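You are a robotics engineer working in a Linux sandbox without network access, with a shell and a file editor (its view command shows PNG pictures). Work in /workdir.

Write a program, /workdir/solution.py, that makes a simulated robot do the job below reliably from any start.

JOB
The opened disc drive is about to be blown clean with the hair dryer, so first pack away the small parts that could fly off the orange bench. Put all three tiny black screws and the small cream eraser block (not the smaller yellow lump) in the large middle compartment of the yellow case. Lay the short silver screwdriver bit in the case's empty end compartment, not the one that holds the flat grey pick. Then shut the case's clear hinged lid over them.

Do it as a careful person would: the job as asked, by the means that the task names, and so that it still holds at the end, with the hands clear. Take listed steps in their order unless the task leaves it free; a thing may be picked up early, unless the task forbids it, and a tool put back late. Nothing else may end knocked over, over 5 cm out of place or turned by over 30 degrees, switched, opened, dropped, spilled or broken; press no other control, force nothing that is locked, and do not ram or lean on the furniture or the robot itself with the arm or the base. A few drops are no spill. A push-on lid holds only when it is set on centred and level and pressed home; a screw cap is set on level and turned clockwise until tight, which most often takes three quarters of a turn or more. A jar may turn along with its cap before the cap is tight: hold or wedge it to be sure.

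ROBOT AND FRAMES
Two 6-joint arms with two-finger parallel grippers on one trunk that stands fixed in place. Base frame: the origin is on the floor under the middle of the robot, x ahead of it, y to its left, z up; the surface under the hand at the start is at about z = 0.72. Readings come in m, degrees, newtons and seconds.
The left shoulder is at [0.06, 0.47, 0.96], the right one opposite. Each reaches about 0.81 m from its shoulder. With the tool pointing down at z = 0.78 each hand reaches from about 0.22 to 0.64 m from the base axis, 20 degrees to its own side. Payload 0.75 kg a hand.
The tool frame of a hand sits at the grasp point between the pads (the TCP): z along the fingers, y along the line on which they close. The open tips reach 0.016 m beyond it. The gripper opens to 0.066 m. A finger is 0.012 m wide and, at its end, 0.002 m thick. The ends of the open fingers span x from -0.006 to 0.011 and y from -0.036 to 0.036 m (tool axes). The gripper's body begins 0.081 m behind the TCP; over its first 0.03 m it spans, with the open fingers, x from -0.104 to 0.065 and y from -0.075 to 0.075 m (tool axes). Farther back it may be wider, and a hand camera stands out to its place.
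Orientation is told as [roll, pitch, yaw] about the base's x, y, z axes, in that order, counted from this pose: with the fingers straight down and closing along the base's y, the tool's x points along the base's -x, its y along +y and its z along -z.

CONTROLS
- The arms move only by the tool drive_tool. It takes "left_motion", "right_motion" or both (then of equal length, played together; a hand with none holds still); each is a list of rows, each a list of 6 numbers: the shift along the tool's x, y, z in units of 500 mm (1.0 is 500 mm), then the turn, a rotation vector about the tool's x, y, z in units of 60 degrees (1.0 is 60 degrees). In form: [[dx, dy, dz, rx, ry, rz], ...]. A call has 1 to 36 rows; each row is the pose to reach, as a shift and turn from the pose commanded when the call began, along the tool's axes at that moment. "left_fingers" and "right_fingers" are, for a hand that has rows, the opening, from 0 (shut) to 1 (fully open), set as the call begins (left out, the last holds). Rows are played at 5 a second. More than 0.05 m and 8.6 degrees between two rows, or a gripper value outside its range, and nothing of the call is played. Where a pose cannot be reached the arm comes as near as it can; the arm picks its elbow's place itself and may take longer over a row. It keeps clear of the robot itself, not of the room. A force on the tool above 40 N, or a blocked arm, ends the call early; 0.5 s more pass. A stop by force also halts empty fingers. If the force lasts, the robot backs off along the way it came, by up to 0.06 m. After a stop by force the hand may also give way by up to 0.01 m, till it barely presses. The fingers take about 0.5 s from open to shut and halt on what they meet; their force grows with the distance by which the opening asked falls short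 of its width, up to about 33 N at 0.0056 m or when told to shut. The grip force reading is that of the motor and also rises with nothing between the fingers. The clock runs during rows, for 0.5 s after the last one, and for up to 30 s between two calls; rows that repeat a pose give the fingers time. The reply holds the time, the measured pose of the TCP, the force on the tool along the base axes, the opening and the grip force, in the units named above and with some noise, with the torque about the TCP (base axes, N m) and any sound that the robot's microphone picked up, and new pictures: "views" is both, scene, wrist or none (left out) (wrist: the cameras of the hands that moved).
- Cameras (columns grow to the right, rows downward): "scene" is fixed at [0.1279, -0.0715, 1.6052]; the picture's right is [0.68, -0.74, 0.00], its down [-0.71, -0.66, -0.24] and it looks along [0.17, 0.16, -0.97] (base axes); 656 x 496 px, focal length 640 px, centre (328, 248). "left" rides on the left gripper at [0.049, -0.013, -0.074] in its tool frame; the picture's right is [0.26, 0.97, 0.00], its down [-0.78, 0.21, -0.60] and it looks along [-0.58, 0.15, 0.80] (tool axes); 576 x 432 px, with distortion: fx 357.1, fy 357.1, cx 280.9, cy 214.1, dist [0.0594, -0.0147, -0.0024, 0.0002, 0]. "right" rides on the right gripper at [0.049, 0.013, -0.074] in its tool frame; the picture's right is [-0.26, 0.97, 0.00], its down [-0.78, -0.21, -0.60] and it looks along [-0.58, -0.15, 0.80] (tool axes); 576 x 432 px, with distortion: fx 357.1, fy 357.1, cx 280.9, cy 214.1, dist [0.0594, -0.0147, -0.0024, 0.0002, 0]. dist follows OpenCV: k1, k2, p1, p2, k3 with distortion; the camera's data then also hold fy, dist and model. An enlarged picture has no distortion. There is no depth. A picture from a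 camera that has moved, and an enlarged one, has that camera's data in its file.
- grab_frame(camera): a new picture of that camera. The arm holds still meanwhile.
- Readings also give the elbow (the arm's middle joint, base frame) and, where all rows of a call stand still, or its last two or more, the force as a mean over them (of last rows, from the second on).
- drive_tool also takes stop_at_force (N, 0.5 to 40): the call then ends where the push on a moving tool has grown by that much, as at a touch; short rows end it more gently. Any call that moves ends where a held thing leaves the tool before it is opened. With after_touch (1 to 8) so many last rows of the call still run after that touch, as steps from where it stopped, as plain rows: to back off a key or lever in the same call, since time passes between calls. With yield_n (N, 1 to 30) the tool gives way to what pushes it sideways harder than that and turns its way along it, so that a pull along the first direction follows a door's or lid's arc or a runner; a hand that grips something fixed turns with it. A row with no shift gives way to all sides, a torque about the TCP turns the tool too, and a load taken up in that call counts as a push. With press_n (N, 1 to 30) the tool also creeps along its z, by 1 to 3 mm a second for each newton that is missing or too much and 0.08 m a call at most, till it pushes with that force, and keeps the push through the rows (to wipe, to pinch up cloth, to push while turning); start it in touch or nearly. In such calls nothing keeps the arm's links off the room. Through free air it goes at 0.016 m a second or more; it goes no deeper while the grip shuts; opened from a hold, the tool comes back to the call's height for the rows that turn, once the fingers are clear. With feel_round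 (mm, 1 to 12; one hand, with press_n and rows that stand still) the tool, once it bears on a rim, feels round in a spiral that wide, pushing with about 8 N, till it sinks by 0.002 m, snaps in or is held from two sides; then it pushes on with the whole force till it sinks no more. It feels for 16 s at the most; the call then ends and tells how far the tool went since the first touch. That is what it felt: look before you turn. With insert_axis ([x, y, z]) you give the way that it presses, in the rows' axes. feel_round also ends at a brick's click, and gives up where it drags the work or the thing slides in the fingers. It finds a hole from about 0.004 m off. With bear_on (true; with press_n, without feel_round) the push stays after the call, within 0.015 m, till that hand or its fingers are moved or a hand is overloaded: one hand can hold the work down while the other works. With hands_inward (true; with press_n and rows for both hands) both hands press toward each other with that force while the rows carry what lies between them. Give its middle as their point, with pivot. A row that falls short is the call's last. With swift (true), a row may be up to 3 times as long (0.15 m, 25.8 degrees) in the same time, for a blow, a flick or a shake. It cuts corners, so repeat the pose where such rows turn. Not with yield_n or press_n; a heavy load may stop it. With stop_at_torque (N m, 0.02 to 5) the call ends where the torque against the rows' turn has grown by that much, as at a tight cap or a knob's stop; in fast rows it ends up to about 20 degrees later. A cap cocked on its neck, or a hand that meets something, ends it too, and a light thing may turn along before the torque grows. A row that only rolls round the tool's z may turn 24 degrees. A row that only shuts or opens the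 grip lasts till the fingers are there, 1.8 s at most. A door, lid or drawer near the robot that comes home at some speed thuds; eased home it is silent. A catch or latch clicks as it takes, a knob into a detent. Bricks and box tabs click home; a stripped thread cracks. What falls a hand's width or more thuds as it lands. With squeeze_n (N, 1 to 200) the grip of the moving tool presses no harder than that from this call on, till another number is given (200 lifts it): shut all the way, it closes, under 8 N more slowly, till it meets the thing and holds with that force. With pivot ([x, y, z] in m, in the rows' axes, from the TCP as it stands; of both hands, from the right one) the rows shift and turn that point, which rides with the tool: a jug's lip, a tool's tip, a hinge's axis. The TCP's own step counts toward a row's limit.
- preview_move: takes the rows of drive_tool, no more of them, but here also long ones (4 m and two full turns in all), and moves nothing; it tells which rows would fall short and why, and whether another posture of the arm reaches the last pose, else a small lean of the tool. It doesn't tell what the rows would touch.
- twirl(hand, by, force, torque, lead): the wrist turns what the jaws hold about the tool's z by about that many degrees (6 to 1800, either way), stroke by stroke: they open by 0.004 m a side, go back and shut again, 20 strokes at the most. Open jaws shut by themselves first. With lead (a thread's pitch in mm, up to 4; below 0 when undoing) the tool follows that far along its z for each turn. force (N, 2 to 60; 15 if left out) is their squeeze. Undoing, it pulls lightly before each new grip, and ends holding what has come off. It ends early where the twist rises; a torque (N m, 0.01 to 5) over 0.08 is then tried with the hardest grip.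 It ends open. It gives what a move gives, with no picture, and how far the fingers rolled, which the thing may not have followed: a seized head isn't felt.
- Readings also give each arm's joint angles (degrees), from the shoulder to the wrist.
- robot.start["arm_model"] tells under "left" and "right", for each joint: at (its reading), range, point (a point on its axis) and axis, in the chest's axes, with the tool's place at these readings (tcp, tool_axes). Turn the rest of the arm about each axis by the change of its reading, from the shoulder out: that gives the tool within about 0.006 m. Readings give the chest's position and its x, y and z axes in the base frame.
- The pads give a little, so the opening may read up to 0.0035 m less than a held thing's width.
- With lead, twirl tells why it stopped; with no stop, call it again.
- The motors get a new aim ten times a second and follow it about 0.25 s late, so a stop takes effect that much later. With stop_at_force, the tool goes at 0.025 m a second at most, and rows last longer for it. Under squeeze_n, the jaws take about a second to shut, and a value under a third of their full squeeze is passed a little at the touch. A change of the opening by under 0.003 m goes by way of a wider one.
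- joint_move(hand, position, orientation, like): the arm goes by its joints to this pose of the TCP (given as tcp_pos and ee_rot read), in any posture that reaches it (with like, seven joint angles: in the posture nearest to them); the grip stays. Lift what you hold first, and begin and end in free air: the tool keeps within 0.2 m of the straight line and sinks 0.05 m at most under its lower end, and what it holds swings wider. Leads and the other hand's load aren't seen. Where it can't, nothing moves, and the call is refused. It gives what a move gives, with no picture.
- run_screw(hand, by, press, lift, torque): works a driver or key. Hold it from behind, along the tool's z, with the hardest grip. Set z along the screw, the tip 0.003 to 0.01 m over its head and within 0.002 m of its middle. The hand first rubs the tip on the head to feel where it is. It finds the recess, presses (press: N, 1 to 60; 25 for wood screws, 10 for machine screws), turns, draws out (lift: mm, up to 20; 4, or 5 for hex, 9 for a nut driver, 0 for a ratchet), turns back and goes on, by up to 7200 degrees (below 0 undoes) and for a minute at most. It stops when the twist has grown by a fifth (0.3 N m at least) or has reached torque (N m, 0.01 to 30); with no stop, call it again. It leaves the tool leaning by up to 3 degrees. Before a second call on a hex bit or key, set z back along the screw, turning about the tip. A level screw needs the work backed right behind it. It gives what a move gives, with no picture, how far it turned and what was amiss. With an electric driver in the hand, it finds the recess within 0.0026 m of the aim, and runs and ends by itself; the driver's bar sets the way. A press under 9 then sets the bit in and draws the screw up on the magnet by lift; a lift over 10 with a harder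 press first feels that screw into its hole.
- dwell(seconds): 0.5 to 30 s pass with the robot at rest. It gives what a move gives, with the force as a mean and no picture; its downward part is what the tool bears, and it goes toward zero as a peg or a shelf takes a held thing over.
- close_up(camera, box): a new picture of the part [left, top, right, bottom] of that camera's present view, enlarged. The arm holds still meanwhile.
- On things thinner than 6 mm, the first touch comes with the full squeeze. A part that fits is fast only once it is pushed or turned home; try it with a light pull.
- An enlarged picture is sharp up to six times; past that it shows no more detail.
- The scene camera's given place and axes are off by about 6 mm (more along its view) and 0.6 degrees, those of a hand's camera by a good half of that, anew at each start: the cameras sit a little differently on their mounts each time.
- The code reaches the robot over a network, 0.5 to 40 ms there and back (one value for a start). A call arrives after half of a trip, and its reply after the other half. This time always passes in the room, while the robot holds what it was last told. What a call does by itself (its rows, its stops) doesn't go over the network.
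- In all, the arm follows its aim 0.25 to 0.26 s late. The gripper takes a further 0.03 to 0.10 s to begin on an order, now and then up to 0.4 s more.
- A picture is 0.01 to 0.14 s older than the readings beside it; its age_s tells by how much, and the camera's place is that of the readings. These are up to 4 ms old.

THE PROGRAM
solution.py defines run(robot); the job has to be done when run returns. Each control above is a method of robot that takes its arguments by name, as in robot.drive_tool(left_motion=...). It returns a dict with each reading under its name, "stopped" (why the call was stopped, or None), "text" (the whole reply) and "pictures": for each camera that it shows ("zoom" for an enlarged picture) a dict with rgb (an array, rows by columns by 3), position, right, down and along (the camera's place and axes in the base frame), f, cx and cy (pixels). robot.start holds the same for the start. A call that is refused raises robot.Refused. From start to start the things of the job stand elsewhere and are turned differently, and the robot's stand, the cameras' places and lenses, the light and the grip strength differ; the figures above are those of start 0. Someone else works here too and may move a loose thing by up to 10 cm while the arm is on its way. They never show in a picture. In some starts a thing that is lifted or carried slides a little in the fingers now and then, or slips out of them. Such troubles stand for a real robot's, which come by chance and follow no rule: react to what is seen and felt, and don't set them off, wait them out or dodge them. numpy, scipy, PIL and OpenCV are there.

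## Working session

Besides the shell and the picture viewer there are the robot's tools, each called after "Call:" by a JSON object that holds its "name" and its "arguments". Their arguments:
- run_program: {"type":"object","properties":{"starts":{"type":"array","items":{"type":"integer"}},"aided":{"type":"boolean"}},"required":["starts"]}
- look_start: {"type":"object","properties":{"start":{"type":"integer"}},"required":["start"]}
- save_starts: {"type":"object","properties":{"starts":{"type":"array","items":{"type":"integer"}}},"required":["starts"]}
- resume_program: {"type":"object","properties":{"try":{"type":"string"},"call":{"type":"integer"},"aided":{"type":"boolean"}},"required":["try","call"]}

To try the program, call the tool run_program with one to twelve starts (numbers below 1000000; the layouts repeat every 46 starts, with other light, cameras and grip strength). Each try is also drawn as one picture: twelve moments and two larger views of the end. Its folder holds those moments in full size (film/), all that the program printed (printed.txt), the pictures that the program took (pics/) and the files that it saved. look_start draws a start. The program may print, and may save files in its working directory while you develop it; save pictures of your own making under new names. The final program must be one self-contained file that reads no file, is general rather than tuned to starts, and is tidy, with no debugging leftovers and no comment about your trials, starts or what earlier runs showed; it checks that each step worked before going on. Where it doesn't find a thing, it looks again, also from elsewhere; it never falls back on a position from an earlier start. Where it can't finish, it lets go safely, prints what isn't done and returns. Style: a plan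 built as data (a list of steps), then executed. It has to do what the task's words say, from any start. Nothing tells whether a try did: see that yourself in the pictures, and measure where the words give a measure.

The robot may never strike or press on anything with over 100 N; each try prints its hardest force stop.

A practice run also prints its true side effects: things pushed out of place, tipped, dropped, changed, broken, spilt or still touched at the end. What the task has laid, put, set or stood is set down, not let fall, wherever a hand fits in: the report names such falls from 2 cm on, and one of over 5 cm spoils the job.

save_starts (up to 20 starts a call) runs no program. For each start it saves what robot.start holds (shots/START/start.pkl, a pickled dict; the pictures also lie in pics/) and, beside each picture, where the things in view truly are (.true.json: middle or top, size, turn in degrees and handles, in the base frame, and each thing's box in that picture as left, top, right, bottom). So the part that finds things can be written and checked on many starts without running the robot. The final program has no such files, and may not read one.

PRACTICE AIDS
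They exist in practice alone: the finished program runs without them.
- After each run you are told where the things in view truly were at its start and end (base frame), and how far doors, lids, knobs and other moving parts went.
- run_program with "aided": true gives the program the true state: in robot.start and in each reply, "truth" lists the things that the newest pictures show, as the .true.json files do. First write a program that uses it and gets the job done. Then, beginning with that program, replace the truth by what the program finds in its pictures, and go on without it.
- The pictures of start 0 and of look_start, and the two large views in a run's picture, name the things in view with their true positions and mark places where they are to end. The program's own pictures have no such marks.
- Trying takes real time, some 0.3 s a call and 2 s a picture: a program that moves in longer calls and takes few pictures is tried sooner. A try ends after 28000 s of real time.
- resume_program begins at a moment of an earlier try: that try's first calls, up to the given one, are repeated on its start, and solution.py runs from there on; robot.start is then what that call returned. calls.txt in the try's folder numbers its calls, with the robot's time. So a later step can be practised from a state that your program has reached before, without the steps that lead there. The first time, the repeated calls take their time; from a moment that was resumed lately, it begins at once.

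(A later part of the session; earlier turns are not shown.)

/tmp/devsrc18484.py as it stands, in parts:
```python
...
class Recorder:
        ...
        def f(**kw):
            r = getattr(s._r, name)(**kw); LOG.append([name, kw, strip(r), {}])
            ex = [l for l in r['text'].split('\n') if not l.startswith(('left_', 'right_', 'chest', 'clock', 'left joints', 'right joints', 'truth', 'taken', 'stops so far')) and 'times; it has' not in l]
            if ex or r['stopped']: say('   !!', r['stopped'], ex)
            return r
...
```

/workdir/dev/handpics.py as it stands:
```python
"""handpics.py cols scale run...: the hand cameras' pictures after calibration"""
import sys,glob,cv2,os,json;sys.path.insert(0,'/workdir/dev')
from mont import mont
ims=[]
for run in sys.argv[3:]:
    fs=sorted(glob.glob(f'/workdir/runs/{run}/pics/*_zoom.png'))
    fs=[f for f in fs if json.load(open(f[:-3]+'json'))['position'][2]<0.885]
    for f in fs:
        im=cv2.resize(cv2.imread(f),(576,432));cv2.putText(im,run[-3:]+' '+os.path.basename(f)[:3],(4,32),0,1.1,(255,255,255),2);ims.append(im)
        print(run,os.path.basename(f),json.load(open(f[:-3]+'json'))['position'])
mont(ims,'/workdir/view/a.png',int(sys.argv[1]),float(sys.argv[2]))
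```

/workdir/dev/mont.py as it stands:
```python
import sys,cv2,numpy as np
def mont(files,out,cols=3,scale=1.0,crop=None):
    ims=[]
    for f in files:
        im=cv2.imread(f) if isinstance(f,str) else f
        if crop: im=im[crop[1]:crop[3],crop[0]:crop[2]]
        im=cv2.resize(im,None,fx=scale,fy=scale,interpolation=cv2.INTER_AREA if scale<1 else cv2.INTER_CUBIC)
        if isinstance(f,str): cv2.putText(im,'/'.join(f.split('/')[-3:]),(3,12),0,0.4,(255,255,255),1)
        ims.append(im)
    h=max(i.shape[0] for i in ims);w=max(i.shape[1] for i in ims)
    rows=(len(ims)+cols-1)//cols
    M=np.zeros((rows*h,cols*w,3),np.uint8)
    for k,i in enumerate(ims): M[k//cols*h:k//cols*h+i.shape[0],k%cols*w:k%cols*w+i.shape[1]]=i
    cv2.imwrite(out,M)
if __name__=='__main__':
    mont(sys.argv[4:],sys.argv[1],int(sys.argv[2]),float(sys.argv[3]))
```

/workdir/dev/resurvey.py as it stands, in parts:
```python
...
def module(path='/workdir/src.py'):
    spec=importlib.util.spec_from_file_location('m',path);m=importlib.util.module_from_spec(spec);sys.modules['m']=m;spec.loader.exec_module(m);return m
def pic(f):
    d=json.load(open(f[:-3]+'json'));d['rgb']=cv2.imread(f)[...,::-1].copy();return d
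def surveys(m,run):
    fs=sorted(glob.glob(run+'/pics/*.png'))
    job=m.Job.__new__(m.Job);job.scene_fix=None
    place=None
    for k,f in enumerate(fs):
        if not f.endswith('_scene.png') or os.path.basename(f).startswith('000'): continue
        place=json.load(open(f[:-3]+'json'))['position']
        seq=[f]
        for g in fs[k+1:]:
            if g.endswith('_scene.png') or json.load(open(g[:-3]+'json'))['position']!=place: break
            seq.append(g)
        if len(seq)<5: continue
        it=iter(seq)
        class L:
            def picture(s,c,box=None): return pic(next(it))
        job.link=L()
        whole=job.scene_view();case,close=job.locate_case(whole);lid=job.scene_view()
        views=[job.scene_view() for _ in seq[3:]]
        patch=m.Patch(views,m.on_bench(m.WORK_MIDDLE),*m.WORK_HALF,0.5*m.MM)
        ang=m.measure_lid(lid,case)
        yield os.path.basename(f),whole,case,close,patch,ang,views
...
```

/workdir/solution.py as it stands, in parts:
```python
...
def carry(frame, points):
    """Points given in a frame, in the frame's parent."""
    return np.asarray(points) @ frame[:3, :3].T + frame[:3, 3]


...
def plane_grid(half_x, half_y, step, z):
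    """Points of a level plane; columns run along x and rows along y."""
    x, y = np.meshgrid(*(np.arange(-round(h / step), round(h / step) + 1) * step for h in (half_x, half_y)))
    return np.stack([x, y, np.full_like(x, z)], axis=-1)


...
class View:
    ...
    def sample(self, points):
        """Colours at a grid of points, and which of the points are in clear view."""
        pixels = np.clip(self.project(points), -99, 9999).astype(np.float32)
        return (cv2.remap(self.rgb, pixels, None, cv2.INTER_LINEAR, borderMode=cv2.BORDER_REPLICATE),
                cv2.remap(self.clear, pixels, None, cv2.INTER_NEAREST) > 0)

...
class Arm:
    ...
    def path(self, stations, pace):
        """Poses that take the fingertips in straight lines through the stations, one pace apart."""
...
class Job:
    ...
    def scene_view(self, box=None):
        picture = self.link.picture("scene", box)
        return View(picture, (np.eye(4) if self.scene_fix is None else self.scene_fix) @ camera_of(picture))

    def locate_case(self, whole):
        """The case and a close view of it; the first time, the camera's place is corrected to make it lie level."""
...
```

Call:
{"name": "run_program", "arguments": {"starts": [409,410,411,412,413,414,415,416,417,418,419,420]}}

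```text
start 409: the program ran to its end; ended at 487 s after 335 calls; force stops 0; side effects: none; picture: runs/064_start409/film.png
truly, at the start (base frame, m): screw case middle well top [0.528, 0.002, 0.723], turned -45.0 degrees; laptop screw middle [0.493, -0.17, 0.723], turned -9.0 degrees; eraser middle [0.387, 0.054, 0.723], turned -110.0 degrees; driver bit middle [0.266, 0.024, 0.723], turned -120.0 degrees; screw case near well top [0.499, -0.027, 0.723], turned -45.0 degrees; clear case lid middle [0.57, -0.033, 0.774], turned to 110.0 degrees (shut 0.0, open 180.0); prying pick middle [0.551, 0.048, 0.724], turned -45.0 degrees; screw case middle [0.53, 0.007, 0.729], turned -45.0 degrees; test lead middle [0.341, 0.377, 0.73]; red meter plug middle [0.378, 0.401, 0.758], turned -57.0 degrees; network plug middle [0.316, 0.395, 0.724], turned -92.0 degrees; near memory clip middle [0.675, 0.198, 0.748], turned to 0.0 degrees (shut 0.0, open 4.0); laser sled middle [0.636, 0.333, 0.76], slid to 0.0 (shut 0.0, open 0.016); memory module middle [0.694, 0.227, 0.746], turned -40.0 degrees; black laptop lid middle [0.682, 0.23, 0.723], turned to -0.0 degrees (shut 0.0, open 125.0); opened laptop middle [0.682, 0.231, 0.74], turned -40.0 degrees
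truly, at the end (base frame, m): screw case middle well top [0.527, 0.001, 0.723], turned -45.0 degrees; eraser middle [0.534, -0.016, 0.726], turned -132.0 degrees; driver bit middle [0.499, -0.029, 0.726], turned -46.0 degrees; screw case near well top [0.497, -0.028, 0.723], turned -45.0 degrees; clear case lid middle [0.53, 0.005, 0.739], turned to -0.0 degrees (shut 0.0, open 180.0); red meter plug middle [0.378, 0.401, 0.758], turned -57.0 degrees; network plug middle [0.316, 0.395, 0.724], turned -92.0 degrees; test lead middle [0.341, 0.377, 0.73]; test lead middle [0.384, 0.475, 0.748]; white network cable middle [0.258, 0.516, 0.736]; white usb lead middle [0.263, 0.516, 0.734]; multimeter middle [0.41, 0.471, 0.737], turned -57.0 degrees; red heat switch middle [0.591, 0.523, 0.764], turned to -14.0 degrees (shut -14.0, open 14.0); white blower switch middle [0.598, 0.539, 0.768], turned to -14.0 degrees (shut -14.0, open 14.0); laser sled middle [0.636, 0.333, 0.76], slid to 0.0 (shut 0.0, open 0.016); disc tray middle [0.663, 0.339, 0.756], slid to 0.0 (shut 0.0, open 0.095)
truly, parts that move: clear case lid turns from 0 (shut) to 180 (open) degrees: 110 at the start, -0 to 110.1 on the way, -0 at the end; near memory clip turns from 0 (shut) to 4 (open) degrees: 0 at the start, 0 to 0 on the way, 0 at the end; laser sled slides from 0 (shut) to 16 (open) mm: 0 at the start, 0 to 0 on the way, 0 at the end; black laptop lid turns from 0 (shut) to 125 (open) degrees: -0 at the start, -0 to -0 on the way, -0 at the end; red heat switch turns from -14 (shut) to 14 (open) degrees: -14 at the start, -14 to -14 on the way, -14 at the end; white blower switch turns from -14 (shut) to 14 (open) degrees: -14 at the start, -14 to -14 on the way, -14 at the end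; range dial turns from 0 (shut) to 330 (open) degrees: -0 at the start, -0 to -0 on the way, -0 at the end; far memory clip turns from 0 (shut) to 4 (open) degrees: 0 at the start, 0 to 0 on the way, 0 at the end
The screws, the eraser and the bit are packed and the lid is shut.

start 410: the program ran to its end; ended at 398 s after 297 calls; force stops 0; side effects: none; picture: runs/064_start410/film.png
truly, at the start (base frame, m): screw case middle well top [0.457, 0.073, 0.723], turned -45.0 degrees; laptop screw middle [0.443, -0.059, 0.723], turned 155.0 degrees; eraser middle [0.341, 0.24, 0.723], turned 172.0 degrees; driver bit middle [0.385, 0.224, 0.723], turned -144.0 degrees; screw case near well top [0.428, 0.044, 0.723], turned -45.0 degrees; clear case lid middle [0.499, 0.038, 0.774], turned to 110.0 degrees (shut 0.0, open 180.0); laser sled middle [0.565, 0.403, 0.76], slid to 0.0 (shut 0.0, open 0.016); red meter plug middle [0.307, 0.472, 0.758], turned -57.0 degrees; zero knob middle [0.351, 0.504, 0.755], turned to -0.0 degrees (shut -90.0, open 90.0); disc tray middle [0.593, 0.409, 0.756], slid to 0.0 (shut 0.0, open 0.095); drive spindle middle [0.602, 0.395, 0.76], turned to -0.0 degrees (shut 0.0, open 360.0); disc drive middle [0.603, 0.393, 0.758], turned -56.0 degrees; test lead middle [0.27, 0.447, 0.73]; range dial middle [0.307, 0.523, 0.756], turned to -0.0 degrees (shut 0.0, open 330.0); near memory clip middle [0.604, 0.268, 0.748], turned to 0.0 degrees (shut 0.0, open 4.0); memory module middle [0.623, 0.298, 0.746], turned -40.0 degrees
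truly, at the end (base frame, m): screw case middle well top [0.457, 0.074, 0.723], turned -45.0 degrees; eraser middle [0.462, 0.056, 0.726], turned -134.0 degrees; driver bit middle [0.428, 0.046, 0.726], turned 135.0 degrees; screw case near well top [0.428, 0.044, 0.723], turned -45.0 degrees; clear case lid middle [0.46, 0.078, 0.739], turned to -0.0 degrees (shut 0.0, open 180.0); red meter plug middle [0.307, 0.472, 0.758], turned -57.0 degrees; range dial middle [0.307, 0.523, 0.756], turned to -0.0 degrees (shut 0.0, open 330.0); test lead middle [0.27, 0.447, 0.73]; zero knob middle [0.351, 0.504, 0.755], turned to -0.0 degrees (shut -90.0, open 90.0); network plug middle [0.245, 0.466, 0.724], turned -92.0 degrees; test lead middle [0.313, 0.545, 0.748]; multimeter middle [0.34, 0.541, 0.737], turned -57.0 degrees; white usb lead middle [0.192, 0.587, 0.734]; white network cable middle [0.187, 0.587, 0.736]; phone charger middle [0.166, 0.63, 0.731], turned 133.0 degrees; charger cable middle [0.157, 0.623, 0.726]
truly, parts that move: clear case lid turns from 0 (shut) to 180 (open) degrees: 110 at the start, -0 to 110.2 on the way, -0 at the end; laser sled slides from 0 (shut) to 16 (open) mm: 0 at the start, 0 to 0 on the way, 0 at the end; zero knob turns from -90 (shut) to 90 (open) degrees: -0 at the start, -0 to -0 on the way, -0 at the end; disc tray slides from 0 (shut) to 95 (open) mm: 0 at the start, 0 to 0 on the way, 0 at the end; drive spindle turns from 0 (shut) to 360 (open) degrees: -0 at the start, -0 to -0 on the way, -0 at the end; range dial turns from 0 (shut) to 330 (open) degrees: -0 at the start, -0 to -0 on the way, -0 at the end; near memory clip turns from 0 (shut) to 4 (open) degrees: 0 at the start, 0 to 0 on the way, 0 at the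 end; black laptop lid turns from 0 (shut) to 125 (open) degrees: -0 at the start, -0 to -0 on the way, -0 at the end
The screws, the eraser and the bit are packed and the lid is shut.

start 411: the program ran to its end; ended at 399 s after 296 calls; force stops 0; side effects: none; picture: runs/064_start411/film.png
truly, at the start (base frame, m): laptop screw middle [0.359, 0.104, 0.723], turned -85.0 degrees; screw case middle well top [0.475, -0.072, 0.723], turned -90.0 degrees; laptop screw middle [0.412, -0.009, 0.723], turned 166.0 degrees; laptop screw middle [0.466, -0.26, 0.723], turned -100.0 degrees; eraser middle [0.52, 0.056, 0.723], turned -141.0 degrees; driver bit middle [0.336, 0.149, 0.723], turned -42.0 degrees; screw case near well top [0.433, -0.072, 0.723], turned -90.0 degrees; clear case lid middle [0.48, -0.126, 0.774], turned to 110.0 degrees (shut 0.0, open 180.0); screw case middle [0.48, -0.07, 0.729], turned -90.0 degrees; hair dryer cord middle [0.593, -0.253, 0.726]; prying pick middle [0.524, -0.055, 0.724], turned -90.0 degrees; mains tester middle [0.722, -0.211, 0.727], turned 5.0 degrees; flat screwdriver middle [0.765, -0.221, 0.729], turned 11.0 degrees; near memory clip middle [0.717, -0.038, 0.748], turned to 0.0 degrees (shut 0.0, open 4.0); rosin lump middle [0.692, -0.443, 0.744], turned -90.0 degrees; memory module middle [0.751, -0.03, 0.746], turned -85.0 degrees
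truly, at the end (base frame, m): laptop screw middle [0.48, -0.048, 0.726], turned -92.0 degrees; screw case middle well top [0.474, -0.071, 0.723], turned -90.0 degrees; laptop screw middle [0.494, -0.051, 0.726], turned 90.0 degrees; eraser middle [0.451, -0.064, 0.726], turned -90.0 degrees; driver bit middle [0.429, -0.071, 0.726], turned 82.0 degrees; screw case near well top [0.433, -0.071, 0.723], turned -90.0 degrees; clear case lid middle [0.479, -0.07, 0.739], turned to -0.0 degrees (shut 0.0, open 180.0); floor fan vanes middle [0.283, -0.664, 0.99], turned to 0.0 degrees (shut 0.0, open 180.0); network plug middle [0.603, 0.356, 0.724], turned -137.0 degrees; hair dryer cord middle [0.593, -0.253, 0.726]; test lead middle [0.607, 0.325, 0.73]; red meter plug middle [0.651, 0.316, 0.758], turned -102.0 degrees; phone plug middle [0.62, 0.517, 0.726], turned 98.0 degrees
truly, parts that move: clear case lid turns from 0 (shut) to 180 (open) degrees: 110 at the start, -0 to 110.1 on the way, -0 at the end; near memory clip turns from 0 (shut) to 4 (open) degrees: 0 at the start, 0 to 0 on the way, 0 at the end; black laptop lid turns from 0 (shut) to 125 (open) degrees: -0 at the start, -0 to -0 on the way, -0 at the end; far memory clip turns from 0 (shut) to 4 (open) degrees: 0 at the start, 0 to 0 on the way, 0 at the end; laser sled slides from 0 (shut) to 16 (open) mm: 0 at the start, 0 to 0 on the way, 0 at the end; zero knob turns from -90 (shut) to 90 (open) degrees: -0 at the start, -0 to -0 on the way, -0 at the end; silver laptop lid turns from 0 (shut) to 130 (open) degrees: -0 at the start, -0 to -0 on the way, -0 at the end; range dial turns from 0 (shut) to 330 (open) degrees: -0 at the start, -0 to -0 on the way, -0 at the end
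Could not put the eraser in the middle compartment at this attempt: the eraser is not where it was seen.
The screws, the eraser and the bit are packed and the lid is shut.

start 412: the program ran to its end; ended at 388 s after 297 calls; force stops 0; side effects: none; picture: runs/064_start412/film.png
truly, at the start (base frame, m): screw case middle well top [0.475, -0.072, 0.723], turned -90.0 degrees; laptop screw middle [0.385, -0.087, 0.723], turned 91.0 degrees; eraser middle [0.397, 0.072, 0.723], turned -135.0 degrees; driver bit middle [0.339, -0.093, 0.723], turned -154.0 degrees; screw case near well top [0.433, -0.072, 0.723], turned -90.0 degrees; clear case lid middle [0.48, -0.126, 0.774], turned to 110.0 degrees (shut 0.0, open 180.0); screw case middle [0.48, -0.07, 0.729], turned -90.0 degrees; prying pick middle [0.524, -0.055, 0.724], turned -90.0 degrees; hair dryer cord middle [0.593, -0.253, 0.726]; test lead middle [0.607, 0.325, 0.73]; red meter plug middle [0.651, 0.316, 0.758], turned -102.0 degrees; network plug middle [0.603, 0.356, 0.724], turned -137.0 degrees; zero knob middle [0.704, 0.308, 0.755], turned to -0.0 degrees (shut -90.0, open 90.0); mains tester middle [0.722, -0.211, 0.727], turned 5.0 degrees; range dial middle [0.687, 0.352, 0.756], turned to -0.0 degrees (shut 0.0, open 330.0); flat screwdriver middle [0.765, -0.221, 0.729], turned 11.0 degrees
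truly, at the end (base frame, m): screw case middle well top [0.475, -0.071, 0.723], turned -90.0 degrees; eraser middle [0.469, -0.089, 0.726], turned 177.0 degrees; driver bit middle [0.436, -0.07, 0.726], turned -89.0 degrees; screw case near well top [0.433, -0.071, 0.723], turned -90.0 degrees; clear case lid middle [0.48, -0.07, 0.739], turned to -0.0 degrees (shut 0.0, open 180.0); floor fan vanes middle [0.283, -0.664, 0.99], turned to 0.0 degrees (shut 0.0, open 180.0); network plug middle [0.603, 0.356, 0.724], turned -137.0 degrees; test lead middle [0.607, 0.325, 0.73]; hair dryer cord middle [0.593, -0.253, 0.726]; red meter plug middle [0.651, 0.316, 0.758], turned -102.0 degrees; phone plug middle [0.62, 0.517, 0.726], turned 98.0 degrees; black meter plug middle [0.668, 0.396, 0.758], turned -102.0 degrees
truly, parts that move: clear case lid turns from 0 (shut) to 180 (open) degrees: 110 at the start, -0 to 110.1 on the way, -0 at the end; zero knob turns from -90 (shut) to 90 (open) degrees: -0 at the start, -0 to -0 on the way, -0 at the end; range dial turns from 0 (shut) to 330 (open) degrees: -0 at the start, -0 to -0 on the way, -0 at the end; near memory clip turns from 0 (shut) to 4 (open) degrees: 0 at the start, 0 to 0 on the way, 0 at the end; black laptop lid turns from 0 (shut) to 125 (open) degrees: -0 at the start, -0 to -0 on the way, -0 at the end; far memory clip turns from 0 (shut) to 4 (open) degrees: 0 at the start, 0 to 0 on the way, 0 at the end; laser sled slides from 0 (shut) to 16 (open) mm: 0 at the start, 0 to 0 on the way, 0 at the end; drive spindle turns from 0 (shut) to 360 (open) degrees: -0 at the start, -0 to -0 on the way, -0 at the end
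The screws, the eraser and the bit are packed and the lid is shut.

start 413: the program ran to its end; ended at 386 s after 280 calls; force stops 0; side effects: none; picture: runs/064_start413/film.png
truly, at the start (base frame, m): laptop screw middle [0.424, 0.213, 0.723], turned -25.0 degrees; screw case middle well top [0.475, -0.072, 0.723], turned -90.0 degrees; laptop screw middle [0.503, -0.332, 0.723], turned 138.0 degrees; eraser middle [0.528, 0.006, 0.723], turned 7.0 degrees; driver bit middle [0.328, 0.097, 0.723], turned 50.0 degrees; screw case near well top [0.433, -0.072, 0.723], turned -90.0 degrees; clear case lid middle [0.48, -0.126, 0.774], turned to 110.0 degrees (shut 0.0, open 180.0); hair dryer cord middle [0.593, -0.253, 0.726]; screw case middle [0.48, -0.07, 0.729], turned -90.0 degrees; prying pick middle [0.524, -0.055, 0.724], turned -90.0 degrees; flat screwdriver middle [0.765, -0.221, 0.729], turned 11.0 degrees; mains tester middle [0.722, -0.211, 0.727], turned 5.0 degrees; test lead middle [0.607, 0.325, 0.73]; red meter plug middle [0.651, 0.316, 0.758], turned -102.0 degrees; rosin lump middle [0.692, -0.443, 0.744], turned -90.0 degrees; solder coil middle [0.721, -0.467, 0.746], turned -90.0 degrees
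truly, at the end (base frame, m): laptop screw middle [0.49, -0.056, 0.725], turned 173.0 degrees; screw case middle well top [0.475, -0.07, 0.723], turned -90.0 degrees; eraser middle [0.465, -0.088, 0.726], turned -2.0 degrees; driver bit middle [0.43, -0.072, 0.726], turned 89.0 degrees; screw case near well top [0.433, -0.07, 0.723], turned -90.0 degrees; clear case lid middle [0.48, -0.069, 0.739], turned to -0.0 degrees (shut 0.0, open 180.0); floor fan vanes middle [0.283, -0.664, 0.99], turned to 0.0 degrees (shut 0.0, open 180.0); network plug middle [0.603, 0.356, 0.724], turned -137.0 degrees; test lead middle [0.607, 0.325, 0.73]; hair dryer cord middle [0.593, -0.253, 0.726]; red meter plug middle [0.651, 0.316, 0.758], turned -102.0 degrees; black meter plug middle [0.668, 0.396, 0.758], turned -102.0 degrees; white network cable middle [0.648, 0.482, 0.736]; white usb lead middle [0.651, 0.479, 0.734]
truly, parts that move: clear case lid turns from 0 (shut) to 180 (open) degrees: 110 at the start, -0 to 110.1 on the way, -0 at the end; silver laptop lid turns from 0 (shut) to 130 (open) degrees: -0 at the start, -0 to -0 on the way, -0 at the end; tweezer arm turns from 0 (shut) to 3 (open) degrees: -0 at the start, -0 to -0 on the way, -0 at the end; near memory clip turns from 0 (shut) to 4 (open) degrees: 0 at the start, 0 to 0 on the way, 0 at the end; black laptop lid turns from 0 (shut) to 125 (open) degrees: -0 at the start, -0 to -0 on the way, -0 at the end; laser sled slides from 0 (shut) to 16 (open) mm: 0 at the start, 0 to 0 on the way, 0 at the end; zero knob turns from -90 (shut) to 90 (open) degrees: -0 at the start, -0 to -0 on the way, -0 at the end; range dial turns from 0 (shut) to 330 (open) degrees: -0 at the start, -0 to -0 on the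 way, -0 at the end
The screws, the eraser and the bit are packed and the lid is shut.

start 414: the program ran to its end; ended at 372 s after 266 calls; force stops 0; side effects: none; picture: runs/064_start414/film.png
truly, at the start (base frame, m): screw case middle well top [0.375, -0.072, 0.723], turned -90.0 degrees; eraser middle [0.305, 0.094, 0.723], turned 152.0 degrees; driver bit middle [0.236, 0.058, 0.723], turned 25.0 degrees; screw case near well top [0.333, -0.072, 0.723], turned -90.0 degrees; clear case lid middle [0.38, -0.126, 0.774], turned to 110.0 degrees (shut 0.0, open 180.0); screw case middle [0.38, -0.07, 0.729], turned -90.0 degrees; prying pick middle [0.424, -0.055, 0.724], turned -90.0 degrees; hair dryer cord middle [0.493, -0.253, 0.726]; mains tester middle [0.622, -0.211, 0.727], turned 5.0 degrees; flat screwdriver middle [0.665, -0.221, 0.729], turned 11.0 degrees; red meter plug middle [0.551, 0.316, 0.758], turned -102.0 degrees; near memory clip middle [0.617, -0.038, 0.748], turned to 0.0 degrees (shut 0.0, open 4.0); test lead middle [0.507, 0.325, 0.73]; network plug middle [0.503, 0.356, 0.724], turned -137.0 degrees; zero knob middle [0.604, 0.308, 0.755], turned to -0.0 degrees (shut -90.0, open 90.0); memory module middle [0.651, -0.03, 0.746], turned -85.0 degrees
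truly, at the end (base frame, m): screw case middle well top [0.365, -0.07, 0.723], turned -90.0 degrees; laptop screw middle [0.389, -0.089, 0.726], turned -103.0 degrees; eraser middle [0.364, -0.089, 0.726], turned 0.0 degrees; driver bit middle [0.324, -0.07, 0.726], turned 89.0 degrees; screw case near well top [0.324, -0.071, 0.723], turned -90.0 degrees; clear case lid middle [0.37, -0.07, 0.739], turned to -0.0 degrees (shut 0.0, open 180.0); network plug middle [0.503, 0.356, 0.724], turned -137.0 degrees; test lead middle [0.507, 0.325, 0.73]; hair dryer cord middle [0.493, -0.253, 0.726]; red meter plug middle [0.551, 0.316, 0.758], turned -102.0 degrees; black meter plug middle [0.568, 0.396, 0.758], turned -102.0 degrees; phone plug middle [0.52, 0.517, 0.726], turned 98.0 degrees; white network cable middle [0.548, 0.482, 0.736]; white usb lead middle [0.551, 0.479, 0.734]; range dial middle [0.587, 0.352, 0.756], turned to -0.0 degrees (shut 0.0, open 330.0); usb plug middle [0.561, 0.492, 0.731], turned 88.0 degrees
truly, parts that move: clear case lid turns from 0 (shut) to 180 (open) degrees: 110 at the start, -0 to 110.3 on the way, -0 at the end; near memory clip turns from 0 (shut) to 4 (open) degrees: 0 at the start, 0 to 0 on the way, 0 at the end; zero knob turns from -90 (shut) to 90 (open) degrees: -0 at the start, -0 to -0 on the way, -0 at the end; range dial turns from 0 (shut) to 330 (open) degrees: -0 at the start, -0 to -0 on the way, -0 at the end; black laptop lid turns from 0 (shut) to 125 (open) degrees: -0 at the start, -0 to -0 on the way, -0 at the end; far memory clip turns from 0 (shut) to 4 (open) degrees: 0 at the start, 0 to 0 on the way, 0 at the end; laser sled slides from 0 (shut) to 16 (open) mm: 0 at the start, 0 to 0 on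 the way, 0 at the end; drive spindle turns from 0 (shut) to 360 (open) degrees: -0 at the start, -0 to -0 on the way, -0 at the end
The screws, the eraser and the bit are packed and the lid is shut.

start 415: the program ran to its end; ended at 405 s after 290 calls; force stops 0; side effects: none; picture: runs/064_start415/film.png
truly, at the start (base frame, m): screw case middle well top [0.475, -0.072, 0.723], turned -90.0 degrees; laptop screw middle [0.474, -0.009, 0.723], turned 175.0 degrees; eraser middle [0.549, 0.126, 0.723], turned -89.0 degrees; driver bit middle [0.369, -0.043, 0.723], turned -61.0 degrees; screw case near well top [0.433, -0.072, 0.723], turned -90.0 degrees; clear case lid middle [0.48, -0.126, 0.774], turned to 110.0 degrees (shut 0.0, open 180.0); screw case middle [0.48, -0.07, 0.729], turned -90.0 degrees; prying pick middle [0.524, -0.055, 0.724], turned -90.0 degrees; test lead middle [0.607, 0.325, 0.73]; red meter plug middle [0.651, 0.316, 0.758], turned -102.0 degrees; network plug middle [0.603, 0.356, 0.724], turned -137.0 degrees; hair dryer cord middle [0.593, -0.253, 0.726]; zero knob middle [0.704, 0.308, 0.755], turned to -0.0 degrees (shut -90.0, open 90.0); range dial middle [0.687, 0.352, 0.756], turned to -0.0 degrees (shut 0.0, open 330.0); black meter plug middle [0.668, 0.396, 0.758], turned -102.0 degrees; test lead middle [0.707, 0.364, 0.748]
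truly, at the end (base frame, m): screw case middle well top [0.473, -0.071, 0.723], turned -91.0 degrees; laptop screw middle [0.482, -0.089, 0.725], turned 83.0 degrees; eraser middle [0.452, -0.061, 0.726], turned -91.0 degrees; driver bit middle [0.433, -0.072, 0.726], turned -91.0 degrees; screw case near well top [0.431, -0.07, 0.723], turned -91.0 degrees; clear case lid middle [0.478, -0.07, 0.739], turned to -0.0 degrees (shut 0.0, open 180.0); floor fan vanes middle [0.284, -0.664, 0.99], turned to 0.0 degrees (shut 0.0, open 180.0); network plug middle [0.603, 0.356, 0.724], turned -137.0 degrees; test lead middle [0.607, 0.325, 0.73]; hair dryer cord middle [0.593, -0.253, 0.726]; phone plug middle [0.62, 0.518, 0.726], turned 98.0 degrees; red meter plug middle [0.651, 0.316, 0.758], turned -102.0 degrees
truly, parts that move: clear case lid turns from 0 (shut) to 180 (open) degrees: 110 at the start, -0 to 110.3 on the way, -0 at the end; zero knob turns from -90 (shut) to 90 (open) degrees: -0 at the start, -0 to -0 on the way, -0 at the end; range dial turns from 0 (shut) to 330 (open) degrees: -0 at the start, -0 to -0 on the way, -0 at the end; near memory clip turns from 0 (shut) to 4 (open) degrees: 0 at the start, 0 to 0 on the way, 0 at the end; black laptop lid turns from 0 (shut) to 125 (open) degrees: -0 at the start, -0 to -0 on the way, -0 at the end; far memory clip turns from 0 (shut) to 4 (open) degrees: 0 at the start, 0 to 0 on the way, 0 at the end; laser sled slides from 0 (shut) to 16 (open) mm: 0 at the start, 0 to 0 on the way, 0 at the end; drive spindle turns from 0 (shut) to 360 (open) degrees: -0 at the start, -0 to -0 on the way, -0 at the end
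The screws, the eraser and the bit are packed and the lid is shut.

start 416: the program ran to its end; ended at 385 s after 259 calls; force stops 0; side effects: none; picture: runs/064_start416/film.png
truly, at the start (base frame, m): screw case middle well top [0.457, 0.003, 0.723], turned -45.0 degrees; laptop screw middle [0.577, -0.089, 0.723], turned -178.0 degrees; eraser middle [0.351, 0.151, 0.723], turned 111.0 degrees; driver bit middle [0.374, 0.019, 0.723], turned 41.0 degrees; screw case near well top [0.428, -0.027, 0.723], turned -45.0 degrees; clear case lid middle [0.499, -0.032, 0.774], turned to 110.0 degrees (shut 0.0, open 180.0); screw case middle [0.46, 0.007, 0.729], turned -45.0 degrees; red meter plug middle [0.307, 0.401, 0.758], turned -57.0 degrees; prying pick middle [0.48, 0.049, 0.724], turned -45.0 degrees; test lead middle [0.27, 0.377, 0.73]; zero knob middle [0.351, 0.433, 0.755], turned to -0.0 degrees (shut -90.0, open 90.0); laser sled middle [0.565, 0.333, 0.76], slid to 0.0 (shut 0.0, open 0.016); near memory clip middle [0.604, 0.198, 0.748], turned to 0.0 degrees (shut 0.0, open 4.0); drive spindle middle [0.602, 0.324, 0.76], turned to -0.0 degrees (shut 0.0, open 360.0); disc tray middle [0.592, 0.339, 0.756], slid to 0.0 (shut 0.0, open 0.095); memory module middle [0.623, 0.227, 0.746], turned -40.0 degrees
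truly, at the end (base frame, m): screw case middle well top [0.452, -0.003, 0.723], turned -45.0 degrees; eraser middle [0.461, -0.019, 0.726], turned 45.0 degrees; driver bit middle [0.428, -0.03, 0.726], turned 135.0 degrees; screw case near well top [0.423, -0.032, 0.723], turned -45.0 degrees; clear case lid middle [0.455, 0.001, 0.739], turned to -0.0 degrees (shut 0.0, open 180.0); red meter plug middle [0.307, 0.401, 0.758], turned -57.0 degrees; zero knob middle [0.351, 0.433, 0.755], turned to -0.0 degrees (shut -90.0, open 90.0); test lead middle [0.313, 0.475, 0.748]; test lead middle [0.27, 0.377, 0.73]; multimeter middle [0.339, 0.471, 0.737], turned -57.0 degrees; microphone plug middle [0.432, 0.55, 0.729], turned -83.0 degrees; laser sled middle [0.565, 0.333, 0.76], slid to 0.0 (shut 0.0, open 0.016); disc tray middle [0.592, 0.339, 0.756], slid to 0.0 (shut 0.0, open 0.095); drive spindle middle [0.602, 0.324, 0.76], turned to -0.0 degrees (shut 0.0, open 360.0); audio cable middle [0.491, 0.622, 0.726]; hair dryer middle [0.496, 0.565, 0.754], turned -25.0 degrees
truly, parts that move: clear case lid turns from 0 (shut) to 180 (open) degrees: 110 at the start, -0 to 110.1 on the way, -0 at the end; zero knob turns from -90 (shut) to 90 (open) degrees: -0 at the start, -0 to -0 on the way, -0 at the end; laser sled slides from 0 (shut) to 16 (open) mm: 0 at the start, 0 to 0 on the way, 0 at the end; near memory clip turns from 0 (shut) to 4 (open) degrees: 0 at the start, 0 to 0 on the way, 0 at the end; drive spindle turns from 0 (shut) to 360 (open) degrees: -0 at the start, -0 to -0 on the way, -0 at the end; disc tray slides from 0 (shut) to 95 (open) mm: 0 at the start, 0 to 0 on the way, 0 at the end; black laptop lid turns from 0 (shut) to 125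 (open) degrees: -0 at the start, -0 to -0 on the way, -0 at the end; far memory clip turns from 0 (shut) to 4 (open) degrees: 0 at the start, 0 to 0 on the way, 0 at the end
The screws, the eraser and the bit are packed and the lid is shut.

start 417: the program ran to its end; ended at 378 s after 257 calls; force stops 0; side effects: none; picture: runs/064_start417/film.png
truly, at the start (base frame, m): screw case middle well top [0.457, 0.073, 0.723], turned -45.0 degrees; eraser middle [0.298, 0.185, 0.723], turned -64.0 degrees; driver bit middle [0.322, 0.015, 0.723], turned -136.0 degrees; screw case near well top [0.428, 0.044, 0.723], turned -45.0 degrees; clear case lid middle [0.499, 0.038, 0.774], turned to 110.0 degrees (shut 0.0, open 180.0); prying pick middle [0.48, 0.119, 0.724], turned -45.0 degrees; laser sled middle [0.565, 0.403, 0.76], slid to 0.0 (shut 0.0, open 0.016); near memory clip middle [0.604, 0.268, 0.748], turned to 0.0 degrees (shut 0.0, open 4.0); test lead middle [0.27, 0.447, 0.73]; screw case middle [0.46, 0.078, 0.729], turned -45.0 degrees; drive spindle middle [0.602, 0.395, 0.76], turned to -0.0 degrees (shut 0.0, open 360.0); memory module middle [0.623, 0.298, 0.746], turned -40.0 degrees; disc tray middle [0.593, 0.409, 0.756], slid to 0.0 (shut 0.0, open 0.095); disc drive middle [0.603, 0.393, 0.758], turned -56.0 degrees; opened laptop middle [0.612, 0.302, 0.74], turned -40.0 degrees; black laptop lid middle [0.611, 0.301, 0.723], turned to -0.0 degrees (shut 0.0, open 125.0)
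truly, at the end (base frame, m): screw case middle well top [0.457, 0.073, 0.723], turned -45.0 degrees; eraser middle [0.464, 0.056, 0.726], turned 45.0 degrees; driver bit middle [0.428, 0.044, 0.726], turned -46.0 degrees; screw case near well top [0.427, 0.043, 0.723], turned -45.0 degrees; clear case lid middle [0.46, 0.077, 0.739], turned to -0.0 degrees (shut 0.0, open 180.0); test lead middle [0.27, 0.447, 0.73]; test lead middle [0.313, 0.545, 0.748]; multimeter middle [0.34, 0.541, 0.737], turned -57.0 degrees; laser sled middle [0.565, 0.403, 0.76], slid to 0.0 (shut 0.0, open 0.016); red heat switch middle [0.52, 0.594, 0.764], turned to -14.0 degrees (shut -14.0, open 14.0); disc tray middle [0.593, 0.409, 0.756], slid to 0.0 (shut 0.0, open 0.095); drive spindle middle [0.602, 0.395, 0.76], turned to -0.0 degrees (shut 0.0, open 360.0); disc drive middle [0.603, 0.393, 0.758], turned -56.0 degrees; near memory clip middle [0.604, 0.268, 0.748], turned to 0.0 degrees (shut 0.0, open 4.0); memory module middle [0.623, 0.298, 0.746], turned -40.0 degrees; prying pick middle [0.48, 0.119, 0.724], turned -45.0 degrees
truly, parts that move: clear case lid turns from 0 (shut) to 180 (open) degrees: 110 at the start, -0 to 110.1 on the way, -0 at the end; laser sled slides from 0 (shut) to 16 (open) mm: 0 at the start, 0 to 0 on the way, 0 at the end; near memory clip turns from 0 (shut) to 4 (open) degrees: 0 at the start, 0 to 0 on the way, 0 at the end; drive spindle turns from 0 (shut) to 360 (open) degrees: -0 at the start, -0 to -0 on the way, -0 at the end; disc tray slides from 0 (shut) to 95 (open) mm: 0 at the start, 0 to 0 on the way, 0 at the end; black laptop lid turns from 0 (shut) to 125 (open) degrees: -0 at the start, -0 to -0 on the way, -0 at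 the end; red heat switch turns from -14 (shut) to 14 (open) degrees: -14 at the start, -14 to -14 on the way, -14 at the end; far memory clip turns from 0 (shut) to 4 (open) degrees: 0 at the start, 0 to 0 on the way, 0 at the end
The screws, the eraser and the bit are packed and the lid is shut.

start 418: the program ran to its end; ended at 413 s after 307 calls; force stops 0; side effects: none; picture: runs/064_start418/film.png
truly, at the start (base frame, m): laptop screw middle [0.413, 0.194, 0.723], turned 124.0 degrees; screw case middle well top [0.475, -0.072, 0.723], turned -90.0 degrees; laptop screw middle [0.441, -0.003, 0.723], turned -63.0 degrees; eraser middle [0.486, 0.129, 0.723], turned -120.0 degrees; driver bit middle [0.383, 0.098, 0.723], turned -8.0 degrees; screw case near well top [0.433, -0.072, 0.723], turned -90.0 degrees; clear case lid middle [0.48, -0.126, 0.774], turned to 110.0 degrees (shut 0.0, open 180.0); hair dryer cord middle [0.593, -0.253, 0.726]; screw case middle [0.48, -0.07, 0.729], turned -90.0 degrees; flat screwdriver middle [0.765, -0.221, 0.729], turned 12.0 degrees; mains tester middle [0.723, -0.211, 0.727], turned 5.0 degrees; prying pick middle [0.524, -0.055, 0.724], turned -90.0 degrees; rosin lump middle [0.692, -0.443, 0.744], turned -90.0 degrees; test lead middle [0.607, 0.325, 0.73]; red meter plug middle [0.651, 0.316, 0.758], turned -102.0 degrees; network plug middle [0.603, 0.356, 0.724], turned -137.0 degrees
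truly, at the end (base frame, m): laptop screw middle [0.498, -0.057, 0.725], turned 3.0 degrees; screw case middle well top [0.474, -0.07, 0.723], turned -90.0 degrees; laptop screw middle [0.492, -0.087, 0.726], turned -118.0 degrees; eraser middle [0.47, -0.09, 0.726], turned 173.0 degrees; driver bit middle [0.434, -0.073, 0.726], turned 89.0 degrees; screw case near well top [0.432, -0.07, 0.723], turned -90.0 degrees; clear case lid middle [0.479, -0.07, 0.739], turned to -0.0 degrees (shut 0.0, open 180.0); floor fan vanes middle [0.284, -0.664, 0.99], turned to 0.0 degrees (shut 0.0, open 180.0); network plug middle [0.603, 0.356, 0.724], turned -137.0 degrees; test lead middle [0.607, 0.325, 0.73]; hair dryer cord middle [0.593, -0.253, 0.726]; phone plug middle [0.62, 0.518, 0.726], turned 98.0 degrees
truly, parts that move: clear case lid turns from 0 (shut) to 180 (open) degrees: 110 at the start, -0 to 110.1 on the way, -0 at the end; silver laptop lid turns from 0 (shut) to 130 (open) degrees: -0 at the start, -0 to -0 on the way, -0 at the end; tweezer arm turns from 0 (shut) to 3 (open) degrees: -0 at the start, -0 to -0 on the way, -0 at the end; near memory clip turns from 0 (shut) to 4 (open) degrees: 0 at the start, 0 to 0 on the way, 0 at the end; black laptop lid turns from 0 (shut) to 125 (open) degrees: -0 at the start, -0 to -0 on the way, -0 at the end; far memory clip turns from 0 (shut) to 4 (open) degrees: 0 at the start, 0 to 0 on the way, 0 at the end; laser sled slides from 0 (shut) to 16 (open) mm: 0 at the start, 0 to 0 on the way, 0 at the end; zero knob turns from -90 (shut) to 90 (open) degrees: -0 at the start, -0 to -0 on the way, -0 at the end
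The screws, the eraser and the bit are packed and the lid is shut.

start 419: the program ran to its end; ended at 379 s after 246 calls; force stops 0; side effects: none; picture: runs/064_start419/film.png
truly, at the start (base frame, m): laptop screw middle [0.453, 0.063, 0.723], turned 111.0 degrees; screw case middle well top [0.493, -0.033, 0.723], turned -45.0 degrees; laptop screw middle [0.399, 0.065, 0.723], turned 38.0 degrees; eraser middle [0.447, 0.091, 0.723], turned -135.0 degrees; driver bit middle [0.339, -0.121, 0.723], turned -91.0 degrees; screw case near well top [0.463, -0.062, 0.723], turned -45.0 degrees; clear case lid middle [0.535, -0.068, 0.774], turned to 110.0 degrees (shut 0.0, open 180.0); prying pick middle [0.515, 0.013, 0.724], turned -45.0 degrees; test lead middle [0.305, 0.341, 0.73]; screw case middle [0.495, -0.028, 0.729], turned -45.0 degrees; zero knob middle [0.386, 0.398, 0.755], turned to -0.0 degrees (shut -90.0, open 90.0); laser sled middle [0.6, 0.298, 0.76], slid to 0.0 (shut 0.0, open 0.016); near memory clip middle [0.64, 0.162, 0.748], turned to 0.0 degrees (shut 0.0, open 4.0); network plug middle [0.28, 0.36, 0.724], turned -92.0 degrees; drive spindle middle [0.638, 0.289, 0.76], turned to -0.0 degrees (shut 0.0, open 360.0); memory module middle [0.659, 0.192, 0.746], turned -40.0 degrees
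truly, at the end (base frame, m): laptop screw middle [0.5, -0.017, 0.725], turned 9.0 degrees; screw case middle well top [0.49, -0.037, 0.723], turned -46.0 degrees; laptop screw middle [0.486, -0.015, 0.725], turned 91.0 degrees; laptop screw middle [0.508, -0.042, 0.725], turned -37.0 degrees; eraser middle [0.472, -0.047, 0.726], turned 127.0 degrees; driver bit middle [0.462, -0.061, 0.726], turned -46.0 degrees; screw case near well top [0.46, -0.065, 0.723], turned -46.0 degrees; clear case lid middle [0.493, -0.033, 0.739], turned to -0.0 degrees (shut 0.0, open 180.0); black meter plug middle [0.298, 0.435, 0.758], turned -57.0 degrees; red meter plug middle [0.343, 0.366, 0.758], turned -57.0 degrees; range dial middle [0.343, 0.417, 0.756], turned to -0.0 degrees (shut 0.0, open 330.0); test lead middle [0.349, 0.439, 0.748]; zero knob middle [0.386, 0.398, 0.755], turned to -0.0 degrees (shut -90.0, open 90.0); test lead middle [0.305, 0.341, 0.73]; network plug middle [0.28, 0.36, 0.724], turned -92.0 degrees; multimeter middle [0.375, 0.436, 0.737], turned -57.0 degrees
truly, parts that move: clear case lid turns from 0 (shut) to 180 (open) degrees: 110 at the start, -0 to 110.1 on the way, -0 at the end; zero knob turns from -90 (shut) to 90 (open) degrees: -0 at the start, -0 to -0 on the way, -0 at the end; laser sled slides from 0 (shut) to 16 (open) mm: 0 at the start, 0 to 0 on the way, 0 at the end; near memory clip turns from 0 (shut) to 4 (open) degrees: 0 at the start, 0 to 0 on the way, 0 at the end; drive spindle turns from 0 (shut) to 360 (open) degrees: -0 at the start, -0 to -0 on the way, -0 at the end; range dial turns from 0 (shut) to 330 (open) degrees: -0 at the start, -0 to -0 on the way, -0 at the end; black laptop lid turns from 0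 (shut) to 125 (open) degrees: -0 at the start, -0 to -0 on the way, -0 at the end; far memory clip turns from 0 (shut) to 4 (open) degrees: 0 at the start, 0 to 0 on the way, 0 at the end
The screws, the eraser and the bit are packed and the lid is shut.

start 420: the program ran to its end; ended at 375 s after 257 calls; force stops 0; side effects: none; picture: runs/064_start420/film.png
truly, at the start (base frame, m): screw case middle well top [0.475, -0.072, 0.723], turned -90.0 degrees; laptop screw middle [0.402, 0.103, 0.723], turned -42.0 degrees; laptop screw middle [0.423, -0.329, 0.723], turned -136.0 degrees; eraser middle [0.51, 0.074, 0.723], turned -66.0 degrees; driver bit middle [0.32, 0.119, 0.723], turned 34.0 degrees; screw case near well top [0.433, -0.072, 0.723], turned -90.0 degrees; clear case lid middle [0.48, -0.126, 0.774], turned to 110.0 degrees (shut 0.0, open 180.0); hair dryer cord middle [0.593, -0.253, 0.726]; screw case middle [0.48, -0.07, 0.729], turned -90.0 degrees; prying pick middle [0.524, -0.055, 0.724], turned -90.0 degrees; mains tester middle [0.723, -0.211, 0.727], turned 5.0 degrees; flat screwdriver middle [0.765, -0.221, 0.729], turned 12.0 degrees; rosin lump middle [0.692, -0.443, 0.744], turned -90.0 degrees; near memory clip middle [0.717, -0.038, 0.748], turned to 0.0 degrees (shut 0.0, open 4.0); test lead middle [0.607, 0.325, 0.73]; red meter plug middle [0.651, 0.316, 0.758], turned -102.0 degrees
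truly, at the end (base frame, m): screw case middle well top [0.475, -0.069, 0.723], turned -90.0 degrees; laptop screw middle [0.484, -0.083, 0.725], turned -129.0 degrees; eraser middle [0.455, -0.062, 0.726], turned -88.0 degrees; driver bit middle [0.435, -0.069, 0.726], turned 88.0 degrees; screw case near well top [0.433, -0.069, 0.723], turned -90.0 degrees; clear case lid middle [0.48, -0.068, 0.739], turned to -0.0 degrees (shut 0.0, open 180.0); floor fan vanes middle [0.284, -0.664, 0.99], turned to 0.0 degrees (shut 0.0, open 180.0); network plug middle [0.603, 0.356, 0.724], turned -137.0 degrees; test lead middle [0.607, 0.325, 0.73]; hair dryer cord middle [0.593, -0.253, 0.726]; red meter plug middle [0.651, 0.316, 0.758], turned -102.0 degrees; phone plug middle [0.62, 0.518, 0.726], turned 98.0 degrees
truly, parts that move: clear case lid turns from 0 (shut) to 180 (open) degrees: 110 at the start, -0 to 110.3 on the way, -0 at the end; near memory clip turns from 0 (shut) to 4 (open) degrees: 0 at the start, 0 to 0 on the way, 0 at the end; black laptop lid turns from 0 (shut) to 125 (open) degrees: -0 at the start, -0 to -0 on the way, -0 at the end; far memory clip turns from 0 (shut) to 4 (open) degrees: 0 at the start, 0 to 0 on the way, 0 at the end; laser sled slides from 0 (shut) to 16 (open) mm: 0 at the start, 0 to 0 on the way, 0 at the end; silver laptop lid turns from 0 (shut) to 130 (open) degrees: -0 at the start, -0 to -0 on the way, -0 at the end; zero knob turns from -90 (shut) to 90 (open) degrees: -0 at the start, -0 to -0 on the way, -0 at the end; range dial turns from 0 (shut) to 330 (open) degrees: -0 at the start, -0 to -0 on the way, -0 at the end
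The screws, the eraser and the bit are packed and the lid is shut.
```

```bash
cd /workdir && cat > /tmp/v.py <<'EOF'
import sys;sys.path.insert(0,'/workdir/dev')
from resurvey import *
from mont import mont
m=module();ims=[]
for run in sorted(glob.glob('/workdir/runs/064*')):
    fs=sorted(glob.glob(run+'/pics/*.png'))
    ks=[i for i,f in enumerate(fs) if f.endswith('_scene.png')]
    job=m.Job.__new__(m.Job);job.scene_fix=None
    it=iter(fs[ks[1]:ks[1]+2]+fs[ks[-1]:ks[-1]+2])
    class L:
        def picture(s,c,box=None): return pic(next(it))
    job.link=L();job.locate_case(job.scene_view());case,v=job.locate_case(job.scene_view())
    im=np.ascontiguousarray(v.sample(m.carry(case,m.plane_grid(.072,.047,.0003,.0065)))[0][::-1,:,::-1].astype(np.uint8))
    cv2.putText(im,os.path.basename(run),(3,16),0,.55,(255,255,255),2);ims.append(im)
mont(ims,'/workdir/view/a.png',4,1)
EOF
python /tmp/v.py && cp view/a.png view/b.png && python dev/handpics.py 6 0.45 064_start411 064_start409 > /dev/null; python dev/resurvey.py 064_start411 | grep -o "^[0-9]*\|('eraser[^)]*)" | tr '\n' ' '; cmp solution.py runs/064_start409/solution.py && echo identical
```

```text
004 ('eraser', [0.524, 0.055], 0.15) 103 ('eraser', [0.524, 0.055], 0.14) 162 ('eraser', [0.524, 0.055], 0.14) 220 ('eraser', [0.524, 0.055], 0.15) 237 ('eraser', [0.524, 0.055], 0.15) 269 301 321 identical
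```

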